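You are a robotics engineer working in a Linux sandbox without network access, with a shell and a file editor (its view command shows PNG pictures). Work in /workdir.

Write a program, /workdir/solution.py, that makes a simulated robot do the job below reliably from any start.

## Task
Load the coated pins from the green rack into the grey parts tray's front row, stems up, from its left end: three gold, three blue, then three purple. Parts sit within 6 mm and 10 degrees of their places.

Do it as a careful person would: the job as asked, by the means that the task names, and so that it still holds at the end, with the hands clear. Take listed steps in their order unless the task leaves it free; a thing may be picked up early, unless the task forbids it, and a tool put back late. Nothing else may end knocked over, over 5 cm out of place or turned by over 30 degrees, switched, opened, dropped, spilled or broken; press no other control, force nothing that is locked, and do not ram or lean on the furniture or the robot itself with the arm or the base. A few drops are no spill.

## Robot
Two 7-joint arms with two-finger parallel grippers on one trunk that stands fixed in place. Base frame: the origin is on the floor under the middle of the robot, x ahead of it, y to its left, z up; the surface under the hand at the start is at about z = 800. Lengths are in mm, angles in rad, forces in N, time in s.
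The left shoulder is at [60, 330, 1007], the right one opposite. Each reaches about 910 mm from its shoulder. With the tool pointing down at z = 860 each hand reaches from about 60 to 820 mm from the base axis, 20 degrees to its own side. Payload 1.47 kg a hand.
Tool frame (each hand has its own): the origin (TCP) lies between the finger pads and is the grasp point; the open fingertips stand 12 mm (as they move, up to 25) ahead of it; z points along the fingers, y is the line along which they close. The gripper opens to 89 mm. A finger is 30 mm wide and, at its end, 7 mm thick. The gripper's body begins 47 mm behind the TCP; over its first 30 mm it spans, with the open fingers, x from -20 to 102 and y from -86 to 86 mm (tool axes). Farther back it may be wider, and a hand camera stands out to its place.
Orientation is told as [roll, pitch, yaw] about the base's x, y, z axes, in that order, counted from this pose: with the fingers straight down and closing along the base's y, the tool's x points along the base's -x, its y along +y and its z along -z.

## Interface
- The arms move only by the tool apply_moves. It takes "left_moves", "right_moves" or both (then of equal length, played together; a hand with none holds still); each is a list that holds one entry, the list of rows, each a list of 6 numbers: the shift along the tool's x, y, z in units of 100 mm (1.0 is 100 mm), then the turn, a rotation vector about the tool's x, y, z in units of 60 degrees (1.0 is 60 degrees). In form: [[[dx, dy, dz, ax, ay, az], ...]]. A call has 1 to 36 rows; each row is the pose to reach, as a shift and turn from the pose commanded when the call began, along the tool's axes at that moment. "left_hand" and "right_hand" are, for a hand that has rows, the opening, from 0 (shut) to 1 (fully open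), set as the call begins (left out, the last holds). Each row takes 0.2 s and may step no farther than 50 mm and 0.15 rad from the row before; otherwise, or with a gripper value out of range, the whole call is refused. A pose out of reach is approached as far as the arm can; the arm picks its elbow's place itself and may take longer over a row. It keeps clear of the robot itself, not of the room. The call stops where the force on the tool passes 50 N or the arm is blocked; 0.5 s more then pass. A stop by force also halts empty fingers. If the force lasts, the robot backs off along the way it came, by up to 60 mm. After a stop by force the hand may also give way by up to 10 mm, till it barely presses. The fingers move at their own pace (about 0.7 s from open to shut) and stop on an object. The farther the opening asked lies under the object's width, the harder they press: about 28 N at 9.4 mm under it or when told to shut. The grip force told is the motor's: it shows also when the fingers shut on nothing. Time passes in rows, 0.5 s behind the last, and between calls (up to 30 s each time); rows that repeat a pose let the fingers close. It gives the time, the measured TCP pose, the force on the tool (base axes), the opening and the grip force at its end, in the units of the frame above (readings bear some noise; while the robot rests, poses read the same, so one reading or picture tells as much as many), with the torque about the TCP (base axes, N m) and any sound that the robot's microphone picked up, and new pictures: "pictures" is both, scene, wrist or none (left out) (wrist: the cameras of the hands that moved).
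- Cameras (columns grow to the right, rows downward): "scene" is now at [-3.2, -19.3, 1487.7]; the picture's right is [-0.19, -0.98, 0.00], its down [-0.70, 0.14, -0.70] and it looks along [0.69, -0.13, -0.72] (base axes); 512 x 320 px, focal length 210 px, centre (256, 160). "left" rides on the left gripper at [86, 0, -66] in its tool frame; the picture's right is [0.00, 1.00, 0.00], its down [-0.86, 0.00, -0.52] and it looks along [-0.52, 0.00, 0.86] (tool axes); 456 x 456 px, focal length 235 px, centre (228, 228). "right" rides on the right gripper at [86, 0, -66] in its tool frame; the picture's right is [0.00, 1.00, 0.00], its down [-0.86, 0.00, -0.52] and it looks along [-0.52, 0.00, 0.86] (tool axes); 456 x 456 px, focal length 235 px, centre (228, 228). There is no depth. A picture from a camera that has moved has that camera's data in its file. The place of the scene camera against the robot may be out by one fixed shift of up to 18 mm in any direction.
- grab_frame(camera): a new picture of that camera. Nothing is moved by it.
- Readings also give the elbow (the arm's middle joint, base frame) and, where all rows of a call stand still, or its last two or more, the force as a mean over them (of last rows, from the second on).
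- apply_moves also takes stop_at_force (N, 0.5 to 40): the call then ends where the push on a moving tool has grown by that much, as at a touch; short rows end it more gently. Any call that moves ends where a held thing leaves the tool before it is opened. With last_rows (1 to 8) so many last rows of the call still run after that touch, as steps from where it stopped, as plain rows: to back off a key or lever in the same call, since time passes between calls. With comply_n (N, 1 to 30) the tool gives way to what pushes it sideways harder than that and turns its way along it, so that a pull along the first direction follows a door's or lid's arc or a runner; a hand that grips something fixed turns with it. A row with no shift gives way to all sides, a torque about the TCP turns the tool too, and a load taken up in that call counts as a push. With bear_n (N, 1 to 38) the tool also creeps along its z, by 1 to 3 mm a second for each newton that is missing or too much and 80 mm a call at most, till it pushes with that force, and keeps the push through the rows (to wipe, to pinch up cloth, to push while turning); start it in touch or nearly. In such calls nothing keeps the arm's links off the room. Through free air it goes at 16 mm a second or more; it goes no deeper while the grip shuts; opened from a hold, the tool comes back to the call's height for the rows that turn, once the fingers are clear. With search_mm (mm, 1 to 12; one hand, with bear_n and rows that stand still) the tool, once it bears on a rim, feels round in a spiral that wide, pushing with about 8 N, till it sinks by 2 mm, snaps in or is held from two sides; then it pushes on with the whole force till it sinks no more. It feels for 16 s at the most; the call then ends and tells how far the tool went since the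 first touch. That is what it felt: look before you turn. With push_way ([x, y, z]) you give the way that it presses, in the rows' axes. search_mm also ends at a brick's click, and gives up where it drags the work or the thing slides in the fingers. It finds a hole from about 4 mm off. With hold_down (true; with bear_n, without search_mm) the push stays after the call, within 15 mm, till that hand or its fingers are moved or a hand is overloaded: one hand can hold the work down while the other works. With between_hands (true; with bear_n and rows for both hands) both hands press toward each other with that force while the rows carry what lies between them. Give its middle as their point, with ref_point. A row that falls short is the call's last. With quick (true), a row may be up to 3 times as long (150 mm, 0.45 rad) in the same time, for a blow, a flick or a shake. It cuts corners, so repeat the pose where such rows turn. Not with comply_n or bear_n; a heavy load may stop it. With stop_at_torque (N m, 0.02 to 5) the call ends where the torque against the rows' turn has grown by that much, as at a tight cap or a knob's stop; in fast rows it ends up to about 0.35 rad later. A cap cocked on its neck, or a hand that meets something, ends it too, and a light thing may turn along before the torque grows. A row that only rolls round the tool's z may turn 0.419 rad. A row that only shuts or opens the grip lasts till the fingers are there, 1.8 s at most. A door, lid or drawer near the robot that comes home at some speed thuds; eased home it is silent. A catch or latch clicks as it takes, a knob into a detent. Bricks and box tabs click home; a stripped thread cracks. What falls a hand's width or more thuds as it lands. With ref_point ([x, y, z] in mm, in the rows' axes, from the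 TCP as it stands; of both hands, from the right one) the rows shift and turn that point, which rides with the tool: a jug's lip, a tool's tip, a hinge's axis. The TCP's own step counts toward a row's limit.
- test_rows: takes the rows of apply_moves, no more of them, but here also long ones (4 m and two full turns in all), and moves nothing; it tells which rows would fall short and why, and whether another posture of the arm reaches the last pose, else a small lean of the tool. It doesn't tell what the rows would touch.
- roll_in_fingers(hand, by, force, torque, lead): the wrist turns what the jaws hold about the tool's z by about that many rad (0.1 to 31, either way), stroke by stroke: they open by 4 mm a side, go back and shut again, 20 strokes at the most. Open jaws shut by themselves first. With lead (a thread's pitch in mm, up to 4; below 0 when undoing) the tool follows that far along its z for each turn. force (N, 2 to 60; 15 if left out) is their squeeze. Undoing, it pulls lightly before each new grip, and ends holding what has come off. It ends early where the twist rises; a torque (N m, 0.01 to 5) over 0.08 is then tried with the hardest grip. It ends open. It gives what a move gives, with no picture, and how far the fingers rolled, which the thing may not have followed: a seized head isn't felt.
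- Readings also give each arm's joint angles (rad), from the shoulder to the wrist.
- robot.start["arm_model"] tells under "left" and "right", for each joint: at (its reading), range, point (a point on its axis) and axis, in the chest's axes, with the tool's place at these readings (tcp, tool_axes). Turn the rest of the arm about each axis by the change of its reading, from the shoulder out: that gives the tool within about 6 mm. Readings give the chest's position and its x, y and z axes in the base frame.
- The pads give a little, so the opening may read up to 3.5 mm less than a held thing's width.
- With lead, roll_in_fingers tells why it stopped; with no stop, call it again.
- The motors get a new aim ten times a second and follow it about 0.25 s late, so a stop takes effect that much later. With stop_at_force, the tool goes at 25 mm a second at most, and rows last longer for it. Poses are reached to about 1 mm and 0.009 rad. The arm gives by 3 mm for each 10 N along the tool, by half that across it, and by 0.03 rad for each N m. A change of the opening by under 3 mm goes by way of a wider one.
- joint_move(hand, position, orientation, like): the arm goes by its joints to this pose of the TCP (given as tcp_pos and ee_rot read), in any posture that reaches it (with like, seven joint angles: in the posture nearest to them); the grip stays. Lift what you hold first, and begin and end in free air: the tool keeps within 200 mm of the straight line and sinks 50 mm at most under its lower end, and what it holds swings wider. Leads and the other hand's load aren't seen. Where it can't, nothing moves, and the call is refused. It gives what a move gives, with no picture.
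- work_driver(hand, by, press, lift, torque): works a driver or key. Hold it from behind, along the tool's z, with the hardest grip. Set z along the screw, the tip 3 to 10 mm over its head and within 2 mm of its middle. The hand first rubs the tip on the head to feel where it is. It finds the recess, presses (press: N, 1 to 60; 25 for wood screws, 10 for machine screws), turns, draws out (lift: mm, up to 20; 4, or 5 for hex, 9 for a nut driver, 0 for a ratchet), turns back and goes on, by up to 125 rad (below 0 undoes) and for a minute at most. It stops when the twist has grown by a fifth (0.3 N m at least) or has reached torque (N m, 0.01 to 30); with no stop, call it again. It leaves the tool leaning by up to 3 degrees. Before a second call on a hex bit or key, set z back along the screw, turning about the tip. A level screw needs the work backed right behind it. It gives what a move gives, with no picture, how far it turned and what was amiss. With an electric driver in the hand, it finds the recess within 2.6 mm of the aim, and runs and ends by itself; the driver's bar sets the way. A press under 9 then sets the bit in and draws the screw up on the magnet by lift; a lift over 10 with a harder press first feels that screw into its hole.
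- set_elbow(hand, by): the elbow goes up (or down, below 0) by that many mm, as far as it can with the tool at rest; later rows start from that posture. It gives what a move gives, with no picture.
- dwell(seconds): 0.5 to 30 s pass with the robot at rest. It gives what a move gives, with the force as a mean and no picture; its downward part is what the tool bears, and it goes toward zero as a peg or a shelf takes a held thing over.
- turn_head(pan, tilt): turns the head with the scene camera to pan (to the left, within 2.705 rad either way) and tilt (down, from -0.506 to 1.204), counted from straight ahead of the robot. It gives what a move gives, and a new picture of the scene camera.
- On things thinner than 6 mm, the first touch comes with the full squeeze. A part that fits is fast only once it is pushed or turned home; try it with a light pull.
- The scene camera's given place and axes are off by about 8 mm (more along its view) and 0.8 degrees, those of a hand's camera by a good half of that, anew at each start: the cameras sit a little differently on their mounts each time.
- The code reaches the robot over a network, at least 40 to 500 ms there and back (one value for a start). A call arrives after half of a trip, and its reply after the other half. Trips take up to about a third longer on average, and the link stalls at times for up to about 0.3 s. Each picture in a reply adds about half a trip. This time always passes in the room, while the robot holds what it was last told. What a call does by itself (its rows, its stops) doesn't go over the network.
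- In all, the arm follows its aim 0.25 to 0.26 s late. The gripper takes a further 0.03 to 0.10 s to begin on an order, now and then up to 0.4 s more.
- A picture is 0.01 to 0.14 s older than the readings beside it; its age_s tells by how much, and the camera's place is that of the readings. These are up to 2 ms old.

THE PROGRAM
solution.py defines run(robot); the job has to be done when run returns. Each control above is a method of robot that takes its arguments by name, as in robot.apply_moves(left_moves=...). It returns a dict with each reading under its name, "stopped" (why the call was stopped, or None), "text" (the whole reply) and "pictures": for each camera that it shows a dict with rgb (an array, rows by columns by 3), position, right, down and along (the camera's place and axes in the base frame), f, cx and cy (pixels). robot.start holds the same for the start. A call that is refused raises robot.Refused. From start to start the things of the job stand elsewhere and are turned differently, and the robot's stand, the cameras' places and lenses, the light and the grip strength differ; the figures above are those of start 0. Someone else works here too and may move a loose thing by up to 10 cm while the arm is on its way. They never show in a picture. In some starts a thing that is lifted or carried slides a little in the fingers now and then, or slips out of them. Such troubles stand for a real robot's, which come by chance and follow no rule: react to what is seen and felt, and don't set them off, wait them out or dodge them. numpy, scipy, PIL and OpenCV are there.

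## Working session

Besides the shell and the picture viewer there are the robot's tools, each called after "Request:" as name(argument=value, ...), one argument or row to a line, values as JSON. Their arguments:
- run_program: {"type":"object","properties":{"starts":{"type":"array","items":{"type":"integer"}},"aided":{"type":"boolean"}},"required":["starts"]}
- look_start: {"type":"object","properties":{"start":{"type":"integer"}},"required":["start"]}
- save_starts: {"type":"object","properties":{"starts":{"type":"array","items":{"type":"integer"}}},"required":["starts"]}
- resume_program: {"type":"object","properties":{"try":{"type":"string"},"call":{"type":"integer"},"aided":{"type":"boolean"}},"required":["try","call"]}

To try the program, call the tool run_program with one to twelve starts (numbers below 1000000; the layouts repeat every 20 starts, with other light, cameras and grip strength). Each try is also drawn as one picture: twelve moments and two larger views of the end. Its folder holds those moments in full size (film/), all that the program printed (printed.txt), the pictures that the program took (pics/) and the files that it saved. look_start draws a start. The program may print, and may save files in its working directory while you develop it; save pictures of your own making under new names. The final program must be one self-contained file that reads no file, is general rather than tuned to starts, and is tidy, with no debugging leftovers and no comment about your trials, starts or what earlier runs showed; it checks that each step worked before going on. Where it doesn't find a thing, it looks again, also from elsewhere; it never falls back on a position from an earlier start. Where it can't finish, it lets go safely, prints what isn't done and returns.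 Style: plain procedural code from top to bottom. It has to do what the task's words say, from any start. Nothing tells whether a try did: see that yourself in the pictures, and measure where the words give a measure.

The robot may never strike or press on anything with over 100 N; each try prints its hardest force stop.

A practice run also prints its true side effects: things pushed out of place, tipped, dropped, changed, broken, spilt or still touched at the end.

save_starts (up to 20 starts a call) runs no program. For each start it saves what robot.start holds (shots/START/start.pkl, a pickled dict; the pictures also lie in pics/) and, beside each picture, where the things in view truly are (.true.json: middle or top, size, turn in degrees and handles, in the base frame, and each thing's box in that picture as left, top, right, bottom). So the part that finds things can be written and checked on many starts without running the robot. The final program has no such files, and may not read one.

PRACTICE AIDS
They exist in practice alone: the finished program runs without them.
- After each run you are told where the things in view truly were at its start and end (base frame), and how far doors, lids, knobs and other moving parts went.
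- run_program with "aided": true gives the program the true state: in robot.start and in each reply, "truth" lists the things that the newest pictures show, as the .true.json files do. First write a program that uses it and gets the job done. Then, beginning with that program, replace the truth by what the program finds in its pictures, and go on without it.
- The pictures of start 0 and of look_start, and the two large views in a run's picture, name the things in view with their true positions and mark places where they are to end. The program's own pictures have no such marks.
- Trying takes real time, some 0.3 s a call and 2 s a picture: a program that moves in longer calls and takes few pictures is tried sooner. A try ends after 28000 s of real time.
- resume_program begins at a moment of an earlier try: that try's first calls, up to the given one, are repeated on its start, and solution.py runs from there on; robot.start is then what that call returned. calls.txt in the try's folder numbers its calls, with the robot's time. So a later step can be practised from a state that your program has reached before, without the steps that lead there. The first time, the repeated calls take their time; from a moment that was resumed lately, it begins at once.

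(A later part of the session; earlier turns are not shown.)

```bash
cd /workdir; wc -l p1.py p2.py p3.py; cat p1.py
```

```text
  495 p1.py
  547 p2.py
  321 p3.py
 1363 total
"""Loads the coated pins from the green rack into the parts tray's front row.

A hand camera is calibrated on the tray's bores, the pins are found by colour and outline, and each
is seated by touch. A pin that slides in the fingers is measured again; one that falls is searched
for and picked up. Lengths are in mm. A tool's attitude is (turn, lean) in degrees: the turn about
the vertical, toward the hand's own side, and the lean that raises the camera's side.
"""
import functools
import itertools

import cv2
import numpy as np
from scipy import ndimage
from scipy.optimize import least_squares
from scipy.spatial.transform import Rotation

ORDER = ["gold"] * 3 + ["blue"] * 3 + ["purple"] * 3
COLOURS = ("gold", "blue", "purple")
UP = np.array([0.0, 0.0, 1.0])

# The robot.
SIDE = {"left": 1, "right": -1}
DOWN = np.diag([-1.0, 1.0, -1.0])
CAMERA = np.array([86.0, 0.0, -66.0])
CAMERA_AXES = Rotation.from_euler("zy", [90, -31.15], degrees=True).as_matrix()
OVERHEAD, STEEP, STEEPEST = (180, 30), 45, 66  # leaning farther, the wrist can touch the bench
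FULL_OPENING, OPENING = 89.0, 20.0
FINGERTIP, PAD_END, HALF_FINGER = 24.5, 22.5, 15.0
FINGER = ((7, (16.5, FINGERTIP)), (13.3, (-15.5, 16.5)), (18.5, (-21.5, -15.5)), (27, (-29.5, -21.5)), (43, (-45, -29.5)))  # thickness, z
GIVE = 0.6  # mm for each N of push

# A pin, measured from its foot.
LENGTH, RADIUS, STEM = 65.0, 6.0, 2.2
COAT, SHOULDER, NECK = 24.5, 42.5, 48.5
WAIST = (COAT + SHOULDER) / 2
COAT_RINGS = np.array([[(r * np.cos(angle), r * np.sin(angle), h) for angle in np.arange(20) * np.pi / 10]
                       for h, r in ((COAT, RADIUS), (SHOULDER, RADIUS), (NECK, STEM), (LENGTH, STEM))])

# The tray. Its pose is x, y, z and yaw of the front row's left hole.
PITCH = np.array([31.75, 20.32])
COLUMNS, EMPTY_ROWS = 13, 6
BORE, RIM, CHAMFER, DEPTH = 6.3, 8.4, 2.0, 17.0
TRAY_MIDDLE, TRAY_HALF = np.array([127.0, 116.6]), (142.0, 173.0)
HANDLE = np.array([(0, 198), (40, 198), (55, 176), (66, 173)])  # half a handle, from the tray's middle
TRAY_FOOT = np.array([113, 151])
TRAY_HEIGHT, RACK_HEIGHT, BENCH_LEVEL = 40.0, 24.0, 800.0

# Planning.
CROWDED = 50.0  # a pin this near another may be in the gripper's way
OTHER_HAND = 25  # the cost of changing hands


# ---------------------------------------------------------------- geometry

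def unit(v):
    return v / np.linalg.norm(v, axis=-1, keepdims=True)


def corners(x, y, z):
    return np.stack(np.meshgrid(x, y, z), -1).reshape(-1, 3).astype(float)


def frame_about(axis, across=None):
    if across is None:
        across = np.array([0, axis[2], -axis[1]] if abs(axis[0]) < 0.8 else [-axis[2], 0, axis[0]])
    x, y, z = axis
    cross = np.array([[0, -z, y], [z, 0, -x], [-y, x, 0]])
    first = unit(across @ cross)
    return np.array([first, cross @ first, axis]).T


def tray_axes(tray):
    c, s = np.cos(tray[3]), np.sin(tray[3])
    return np.array([[c, s, 0], [s, -c, 0]])


def on_tray(tray, offsets):
    """Points at the tray's top, so many mm behind and to the right of its first hole."""
    return tray[:3] + np.asarray(offsets, float) @ tray_axes(tray)


def hole_at(tray, index):
    return on_tray(tray, np.asarray(index) * PITCH)


def waist(pin):
    return pin["foot"] + WAIST * pin["axis"]


def line_of(pin):
    """Points along a pin's axis, from its foot to its tip."""
    return pin["foot"] + np.outer(np.linspace(0, LENGTH, 14), pin["axis"])


def top_of(pin):
    return line_of(pin)[:, 2].max()


def stands(pin):
    return pin["axis"][2] > 0.99


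def tool_pose(reply, hand):
    turn = Rotation.from_euler("xyz", reply[hand + "_ee_rot"]).as_matrix()
    return np.array(reply[hand + "_tcp_pos"], float), turn @ DOWN


def tool_axes(hand, attitude):
    return Rotation.from_euler("yz", [attitude[1], SIDE[hand] * attitude[0]], degrees=True).as_matrix() @ DOWN


def upright_lean(axis):
    """The lean that stands up a pin with this axis in the tool's frame."""
    return np.degrees(np.arctan2(axis[0], -axis[2]))


# ---------------------------------------------------------------- pictures

def mount(view, error):
    """The view with its camera moved by the mounting error (mm and mrad, in the camera's axes)."""
    place, axes = view["told"]
    turn = Rotation.from_rotvec(error[3:] / 1000).as_matrix()
    return dict(view, place=place + axes @ error[:3], axes=axes @ turn)


def project(view, points):
    d = (points - view["place"]) @ view["axes"]
    return view["centre"] + view["f"] * d[..., :2] / np.maximum(d[..., 2:], 1.0)


def on_level(view, pixels, z):
    n = (np.asarray(pixels, float) - view["centre"]) / view["f"]
    rays = np.concatenate([n, np.ones_like(n[..., :1])], -1) @ view["axes"].T
    return view["place"] + rays * (z - view["place"][2]) / np.minimum(rays[..., 2:], -0.05)


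def sample(image, pixels):
    return ndimage.map_coordinates(image, [pixels[..., 1], pixels[..., 0]], order=1, output=np.float32)


def level_grid(centre, half, z, step):
    x, y = np.mgrid[-half:half:step, -half:half:step]
    return np.stack([centre[0] + x, centre[1] + y, np.full(x.shape, z)], -1)


def colour_maps(rgb):
    """How surely each pixel is gold, blue, purple or green, from 0 to 1. Wide yellow stains don't count."""
    image = cv2.GaussianBlur(rgb.astype(np.float32), (0, 0), 0.6)
    logs = np.log(image[::4, ::4] + 8)
    image /= np.exp(np.median(logs - logs.mean(2, keepdims=True), axis=(0, 1)))
    r, g, b = np.moveaxis(image / (image.mean(2, keepdims=True) + 12), 2, 0)
    warm, rosy = r - b, (r + b) / 2 - g
    amounts = {
        "gold": (warm - 0.44 * rosy) / 1.1,
        "blue": np.minimum(0.44 * rosy - warm, -warm) / 1.05,
        "purple": (rosy + 0.25 * warm) / 0.6,
        "green": -(rosy + 0.25 * warm) / 0.45,
    }
    stain = cv2.morphologyEx(cv2.GaussianBlur(amounts["gold"], (0, 0), 2), cv2.MORPH_OPEN, np.ones((41, 41)))
    amounts["gold"] -= np.maximum(stain, 0)
    return {name: np.clip((amount - 0.2) / 0.4, 0, 1) for name, amount in amounts.items()}


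def outside(view, bodies):
    """The pixels that none of these convex bodies covers."""
    mask = np.ones(view["grey"].shape, np.uint8)
    for points in bodies:
        cv2.fillConvexPoly(mask, cv2.convexHull(np.round(project(view, points)).astype(np.int32)), 0)
    return mask.astype(np.float32)


def make_view(reply, hand, error, floor, fixtures):
    """A hand camera's picture with its camera data, its colour maps, the part that the gripper leaves
    free, the part that the fixtures leave free, and the blue areas that are too wide to be pins."""
    picture = reply["pictures"][hand]
    tcp, tool = tool_pose(reply, hand)
    view = mount(dict(told=(tcp + tool @ CAMERA, tool @ CAMERA_AXES), f=picture["f"],
                      centre=np.array([picture["cx"], picture["cy"]]) - 0.5,
                      grey=cv2.GaussianBlur(picture["rgb"].mean(2, dtype=np.float32), (0, 0), 0.6),
                      **colour_maps(picture["rgb"])), error)
    gap = reply[hand + "_opening"] / 2
    view["free"] = outside(view, [corners((-16, 16), (s * gap, s * (gap + thick)), z) @ tool.T + tcp for s in (1, -1)
                                  for thick, z in ((8, (-20, 25)), (14, (-20, 6)), (34, (-45, -18)))])
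    view["free"][int(0.84 * len(view["free"])):] = 0
    view["floor"], view["bench"] = floor, outside(view, fixtures)
    size = int(32 * view["f"] / max(view["place"][2] - floor - RACK_HEIGHT, 100)) | 1
    blue = ndimage.binary_fill_holes(view["blue"] > 0.4).astype(np.uint8)
    block = cv2.morphologyEx(blue, cv2.MORPH_OPEN, cv2.getStructuringElement(cv2.MORPH_ELLIPSE, (size, size)))
    view["block"] = cv2.dilate(block, np.ones((size // 2 | 1,) * 2, np.uint8)).astype(np.float32) * (view["blue"] > 0.1)
    return view


# ---------------------------------------------------------------- seeing the tray

def dark_discs(view, z):
    """Rough centres of bore-sized dark spots on this level."""
    grid = level_grid(view["place"], 1.1 * (view["place"][2] - z), z, 1.0)
    pixels = project(view, grid)
    radius = np.hypot(*np.mgrid[-11:12, -11:12])
    disc, ring = radius < 5.5, (radius > 8) & (radius < 10.6)
    response = cv2.filter2D(sample(np.log(view["grey"] + 25), pixels), -1, ring / ring.sum() - disc / disc.sum())
    plain = view["free"] - sum(view[c] for c in COLOURS + ("green",))
    response *= cv2.erode(sample(cv2.GaussianBlur(plain, (0, 0), 1), pixels), np.ones((13, 13))) > 0.4
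    return grid[(response == ndimage.maximum_filter(response, 13)) & (response > 0.12)]


def fit_rims(view, centres):
    """Centres each bore on both edges of its chamfer. Gives the centres and a score from 0 to 1."""
    angle = np.arange(24) * np.pi / 12
    ways = np.stack([np.cos(angle), np.sin(angle), 0 * angle], 1)
    first, step = 3.0, 0.2
    blur = max(0.5, 0.85 * (view["place"][2] - centres[0, 2]) / view["f"])
    spokes = centres[:, None, None] + ways[:, None] * np.arange(first, 12.01, step)[:, None]
    slope = np.gradient(sample(np.sqrt(view["grey"] + 10), project(view, spokes)), axis=2)
    smooth = ndimage.gaussian_filter1d(slope, blur / step, axis=2)
    to_camera = view["place"] - centres
    parallax = (CHAMFER * (to_camera @ ways.T) / (to_camera[:, 2:] + CHAMFER))[..., None]
    bore, spoke, tried = np.meshgrid(np.arange(len(centres)), np.arange(24), np.arange(-2, 2.01, 0.1), indexing="ij")
    inner, outer = (ndimage.map_coordinates(smooth, [bore, spoke, (r + tried - first) / step], order=1, mode="nearest")
                    for r in (BORE + parallax, RIM))
    alike = np.minimum(np.exp(-((RIM - BORE - parallax) / (2 * blur)) ** 2), 0.7)
    explained = (inner**2 + outer**2 - 2 * alike * inner * outer) / (1 - alike**2)
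    explained *= 2 * np.sqrt(np.pi) * blur / step / ((slope**2).sum(2, keepdims=True) + 0.05)
    shifts = level_grid((0, 0), 1.8, 0, 0.15).reshape(-1, 3)
    shifts = shifts[np.linalg.norm(shifts, axis=1) < 1.95]
    score = explained[:, np.arange(24), np.round((shifts @ ways.T + 2) / 0.1).astype(int)].mean(2)
    best = score.max(1, keepdims=True)
    weight = np.exp((score - best) / 0.01)
    return centres + weight @ shifts / weight.sum(1, keepdims=True), best[:, 0]


def find_lattice(view, z):
    """The bores that form the tray's grid: their centres and (row, column) from an arbitrary one."""
    spots = dark_discs(view, z)
    if len(spots) < 10:
        return None
    spots, score = fit_rims(view, spots)
    spots = spots[score > 0.55]
    gaps = (spots[None] - spots[:, None])[..., :2]
    distance = np.linalg.norm(gaps, axis=2)
    steps = gaps[(distance > 17) & (distance < 24)]
    if len(steps) < 12:
        return None
    yaw = np.angle(-np.sum((steps[:, 0] + 1j * steps[:, 1]) ** 2)) / 2
    pitch = PITCH * np.median(np.hypot(*steps.T)) / PITCH[1]
    places = gaps @ tray_axes([0, 0, 0, yaw])[:, :2].T / pitch
    place = places[(np.abs((places - np.round(places)) * PITCH).max(2) < 2.5).sum(1).argmax()]
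    flat = np.c_[spots[:, :2], np.ones(len(spots))]
    for _ in range(3):
        index = np.round(place)
        good = np.abs((place - index) * PITCH).max(1) < 2.5
        if good.sum() < 10 or np.ptp(index[good], axis=0).min() < 1:
            return None
        place = flat @ np.linalg.lstsq(flat[good], index[good], rcond=None)[0]
    return spots[good], index[good]


def score_holes(view, tray, index):
    """Of these holes, the ones in clear view: their indices, measured centres and scores."""
    centres = hole_at(tray, index)
    around = centres[:, None] + corners((-8, 8), (-8, 8), (0,))
    to_camera = view["place"] - centres
    clear = (sample(view["free"], project(view, around)).min(1) > 0.9) & (np.hypot(*to_camera.T[:2]) < 1.1 * to_camera[:, 2])
    if not clear.any():
        return index[:0], centres[:0], np.zeros(0)
    return (index[clear],) + fit_rims(view, centres[clear])


def sight_holes(view, tray):
    """The empty holes that show where the tray's pose puts them, and their share of those in view
    (None if hardly any are in view)."""
    index, centres, score = score_holes(view, tray, np.mgrid[:EMPTY_ROWS, :COLUMNS].reshape(2, -1).T)
    good = score > 0.5
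    return index[good], centres[good], good.mean() if len(good) >= 6 else None


def solve_tray(sights, tray, error, trust):
    """Fits the tray's pose and the camera's mounting error to (view, indices, pixels) of bores.
    trust: how far the mounting error may leave the given one. Also gives the typical miss in pixels."""
    def misses(v):
        off = [project(mount(view, v[4:]), hole_at(v[:4], index)) - pixels for view, index, pixels in sights]
        return np.concatenate([o.ravel() for o in off] + [(v[4:] - error) / trust])

    rough = least_squares(misses, np.r_[tray, error], x_scale="jac")
    fit = least_squares(misses, rough.x, x_scale="jac", loss="soft_l1", f_scale=0.3)
    return fit.x[:4], fit.x[4:], np.percentile(np.abs(fit.fun), 85)


def at_first_hole(views, tray):
    """Moves a pose that lies on any of the bores to the front row's left one. None if the views leave a doubt."""
    scored = [score_holes(view, tray, np.mgrid[-9:9, -COLUMNS:COLUMNS + 1].reshape(2, -1).T) for view in views]
    index, _, score = (np.concatenate(part) for part in zip(*scored))
    votes = []
    for first in np.mgrid[-8:2, -COLUMNS:2].reshape(2, -1).T:
        row, column = (index - first).T
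        inside = (row >= 0) & (column >= 0) & (column < COLUMNS)
        votes.append((np.where(score > 0.62, 1, -0.25 * (row < EMPTY_ROWS))[inside].sum(), tuple(first)))
    votes.sort(reverse=True)
    return np.r_[hole_at(tray, votes[0][1]), tray[3]] if votes[0][0] - votes[1][0] > 0.9 else None


def find_tray(view, error):
    """The tray's pose from one picture that shows its front edge and one end, or None."""
    lattice = find_lattice(view, BENCH_LEVEL + TRAY_HEIGHT)
    if lattice is None or len(lattice[0]) < 20:
        return None
    centres, index = lattice
    index = index - np.round(np.median(index, axis=0))
    behind, _, origin = np.linalg.lstsq(np.c_[index, np.ones(len(index))], centres, rcond=None)[0]
    tray = np.r_[origin, np.arctan2(behind[1], behind[0])]
    tray, _, miss = solve_tray([(view, index, project(view, centres))], tray, error, 0.01)
    return at_first_hole([view], tray) if miss < 1 else None


# ---------------------------------------------------------------- seeing the pins

def telling(view, colour, top=np.inf):
    """The pixels where a pin of this colour would show. The tray and the racks hide one that lies on the bench."""
    others = sum(view[c] for c in COLOURS if c != colour) * (1 - view["block"])
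    shown = np.clip(1 - others, 0, 1) * view["free"] * (view["bench"] if top < view["floor"] + RADIUS + 3 else 1)
    return shown * (1 - view["block"]) if colour == "blue" else shown


def outline_distance(view, foot, axis, pixels):
    """The pixels' distance from the outline of a pin's coated part, below zero inside."""
    rings = project(view, foot + COAT_RINGS @ frame_about(axis).T)
    distance = np.inf
    for points in (rings[:3].reshape(-1, 2), rings[2:].reshape(-1, 2)):
        around = cv2.convexHull(points.astype(np.float32), returnPoints=False)[:, 0]
        edge = points[np.r_[around[1:], around[0]]] - points[around]
        normal = edge[:, ::-1] * [1, -1] / (np.hypot(*edge.T)[:, None] + 1e-9)
        distance = np.minimum(distance, (normal @ pixels.T - (points[around] * normal).sum(1, keepdims=True)).max(0))
    return distance


def pixels_near(view, foot, axis, margin):
    depth = (foot + WAIST * axis - view["place"]) @ view["axes"][:, 2]
    if depth < 50:
        return np.zeros((0, 2), int)
    ends = project(view, foot + np.outer([COAT, LENGTH], axis))
    span = margin + 1.5 * RADIUS * view["f"] / depth
    low, high = np.clip([ends.min(0) - span, ends.max(0) + span + 1], 0, view["grey"].shape[::-1]).astype(int)
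    pixels = np.mgrid[low[0]:high[0], low[1]:high[1]].reshape(2, -1).T
    return pixels[outline_distance(view, foot, axis, pixels) < margin]


def coverage(view, pin):
    """How well the pin's colour fills its outline, from 0 to 1, or None where too little of it shows."""
    pixels = pixels_near(view, pin["foot"], pin["axis"], 3)
    at = pixels[:, 1], pixels[:, 0]
    distance = outline_distance(view, pin["foot"], pin["axis"], pixels)
    shown, seen = telling(view, pin["colour"], top_of(pin))[at], view[pin["colour"]][at]
    inside = distance < 0
    whole = (2 * RADIUS * view["f"] / np.linalg.norm(waist(pin) - view["place"])) ** 2
    if shown[inside].sum() < 0.6 * whole:
        return None
    return (shown * seen)[inside].sum() / (shown[inside].sum() + (shown * seen)[distance > 1].sum())


def fit_pin(views, pin, spread, across=None, slide=0.0):
    """Fits a pin's outline to the views. spread: how far it may lie from the given pin, twice across
    and once along its axis in mm, then in its two tilts in degrees. "match" tells how well it fits."""
    frame = frame_about(pin["axis"], across)

    def pose(v):
        axis = unit(frame @ np.r_[np.radians(v[3:]), 1])
        return waist(pin) + frame[:, :2] @ v[:2] + (v[2] - WAIST) * axis, axis

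    def misses(v, patches, soft):
        off = [(0.5 - 0.5 * np.tanh(outline_distance(view, *pose(v), pixels) / soft) - seen) * shown
               for view, pixels, seen, shown in patches]
        return np.concatenate(off + [v / spread])

    v = np.array([0, 0, slide, 0, 0], float)
    for soft, blur in ((3.0, 2.4), (1.1, 0.3)):
        patches = []
        for view in views:
            pixels = pixels_near(view, *pose(v), 3 + 1.5 * soft)
            at = pixels[:, 1], pixels[:, 0]
            seen = cv2.GaussianBlur(view[pin["colour"]], (0, 0), blur)
            patches.append((view, pixels.astype(float), seen[at], telling(view, pin["colour"], top_of(pin))[at]))
        v = least_squares(misses, v, args=(patches, soft), x_scale=[1, 1, 1, 2, 2], xtol=1e-3, ftol=1e-3, max_nfev=20).x
    pin = dict(pin, **dict(zip(("foot", "axis"), pose(v))))
    covers = [c for c in (coverage(view, pin) for view in views) if c is not None]
    return dict(pin, match=np.mean(covers) if len(covers) >= min(2, len(views)) else 0.0)


def guess_pins(views, colour, first, pixel, floor):
    """An upright, a level and a leaning pin through this pixel of one view, each as it lies best on the
    colour in all views."""
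    k = np.arange(600)
    rise = 1 - 2 * k / len(k)
    ways = np.stack([np.sqrt(1 - rise**2) * np.cos(2.4 * k), np.sqrt(1 - rise**2) * np.sin(2.4 * k), rise], 1)
    waists = np.array([on_level(first, pixel, z) for z in floor + np.arange(4, 90, 2.5)])
    points = waists[:, None, None] + ways[None, :, None] * np.array([-5, 0, 6, 14, 21, 27])[:, None]
    total = count = 0
    for view in views:
        pixels = project(view, points)
        weight = sample(telling(view, colour), pixels)
        total = total + (weight * np.sqrt(sample(cv2.GaussianBlur(view[colour], (0, 0), 1.2), pixels))).sum(2)
        count = count + weight.sum(2)
    score = total / (count + 2) - (waists[:, 2:] - WAIST * np.abs(rise) < floor - 3)
    for band in (rise > 0.95, np.abs(rise) < 0.2, (np.abs(rise) > 0.2) & (rise < 0.95)):
        i, j = np.unravel_index(np.where(band, score, -9).argmax(), score.shape)
        yield dict(colour=colour, foot=waists[i] - WAIST * ways[j], axis=ways[j])


def without(views, pins):
    """The views less the pixels that these pins cover."""
    views = [dict(view, free=view["free"].copy()) for view in views]
    for view in views:
        for pin in pins:
            pixels = pixels_near(view, pin["foot"], pin["axis"], 1.5)
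            view["free"][pixels[:, 1], pixels[:, 0]] = 0
    return views


def best_pose(views, guesses, floor):
    """The best fit from these guesses, each taken either way round. A pin counts as standing or as
    lying level if that fits about as well."""
    def along(pin, axis):
        return dict(pin, foot=pin["foot"] + (WAIST + 6) * (pin["axis"] - axis), axis=axis)

    best = dict(match=0.0)
    for guess, way in itertools.product(guesses, (1, -1)):
        free = fit_pin(views, along(guess, way * guess["axis"]), [10, 10, 10, 30, 30])
        choices = [dict(free, match=free["match"] - 0.04)]
        if free["axis"][2] > 0.8:
            choices.append(fit_pin(views, along(free, UP), [5, 5, 8, 0.02, 0.02]))
        elif abs(free["axis"][2]) < 0.5:
            level = along(free, unit(free["axis"] * [1, 1, 0]))
            across, height = np.cross(UP, level["axis"]), level["foot"][2] - floor - RADIUS
            if height < 10:
                choices.append(fit_pin(views, dict(level, foot=level["foot"] - height * UP), [0.05, 5, 8, 0.02, 10], across))
            elif abs(free["axis"][2]) < 0.25:
                choices.append(fit_pin(views, level, [5, 5, 8, 0.02, 10], across))
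        for pin in choices:
            if pin["match"] > best["match"] and line_of(pin)[:, 2].min() > floor - 3:
                best = pin
        if best["match"] > 0.76 and stands(best):
            break
    return best


def find_pins(views, floor, expected):
    """The coated pins that show in at least two views: those expected that are there, then any others.
    expected: pairs of a pin and how far it may lie from there."""
    def is_new(pin):
        return pin["match"] > 0.6 and all(np.linalg.norm(waist(other) - waist(pin)) > 10 for other in pins)

    pins, rest = [], views
    for pin, play in expected:
        pin = fit_pin(rest, pin, [play, play, 2 * play, 0.02, 0.02])
        if is_new(pin):
            pins.append(pin)
            rest = without(rest, [pin])
    confirmed = len(pins)
    for colour in COLOURS:
        untried = np.ones((len(views),) + views[0]["free"].shape, np.uint8)
        for _ in range(10):
            thick = [cv2.distanceTransform((view[colour] * telling(view, colour) > 0.5) * mask, cv2.DIST_L2, 5)
                     * (view["place"][2] - floor - 35) / view["f"] for view, mask in zip(rest, untried)]
            n = int(np.argmax([t.max() for t in thick]))
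            if thick[n].max() < 3.5:
                break
            smooth = cv2.GaussianBlur(thick[n], (0, 0), 2) * (thick[n] > 0.8 * thick[n].max())
            v, u = np.unravel_index(smooth.argmax(), smooth.shape)
            cv2.circle(untried[n], (int(u), int(v)), 9, 0, -1)
            pin = best_pose(rest, guess_pins(rest, colour, rest[n], (u, v), floor), floor)
            if is_new(pin):
                pins.append(pin)
                rest = without(rest, [pin])
    refitted = []
    for k, pin in enumerate(pins):
        own = without(views, pins[:k] + pins[k + 1:])
        refitted.append(dict(pin if k < confirmed or stands(pin) else best_pose(own, [pin], floor), views=own))
    return [pin for pin in refitted if pin["match"] > 0.6]


def find_block(views, key, centre, half, floor):
    """The largest green or blue rack near this centre, as (x, y, half length, half width, yaw), or None."""
    grid = level_grid(centre, half, floor + RACK_HEIGHT, 2.0)
    somewhere, everywhere = False, True
    for view in views:
        pixels = project(view, grid)
        seen = sample(view[key], pixels) > 0.4
        hidden = sample(view["free"] - sum(view[c] for c in COLOURS) * (1 - view["block"]), pixels) < 0.7
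        somewhere, everywhere = somewhere | seen, everywhere & (seen | hidden)
    mask = ndimage.binary_opening(ndimage.binary_closing(somewhere & everywhere, iterations=4), iterations=3)
    labels, count = ndimage.label(mask)
    if not count:
        return None
    points = grid[labels == 1 + np.argmax(np.bincount(labels.ravel())[1:])]
    (x, y), (length, width), angle = cv2.minAreaRect(points[:, :2].astype(np.float32))
    return (x, y, length / 2 + 1, width / 2 + 1, np.radians(angle)) if length * width > 4000 else None
```

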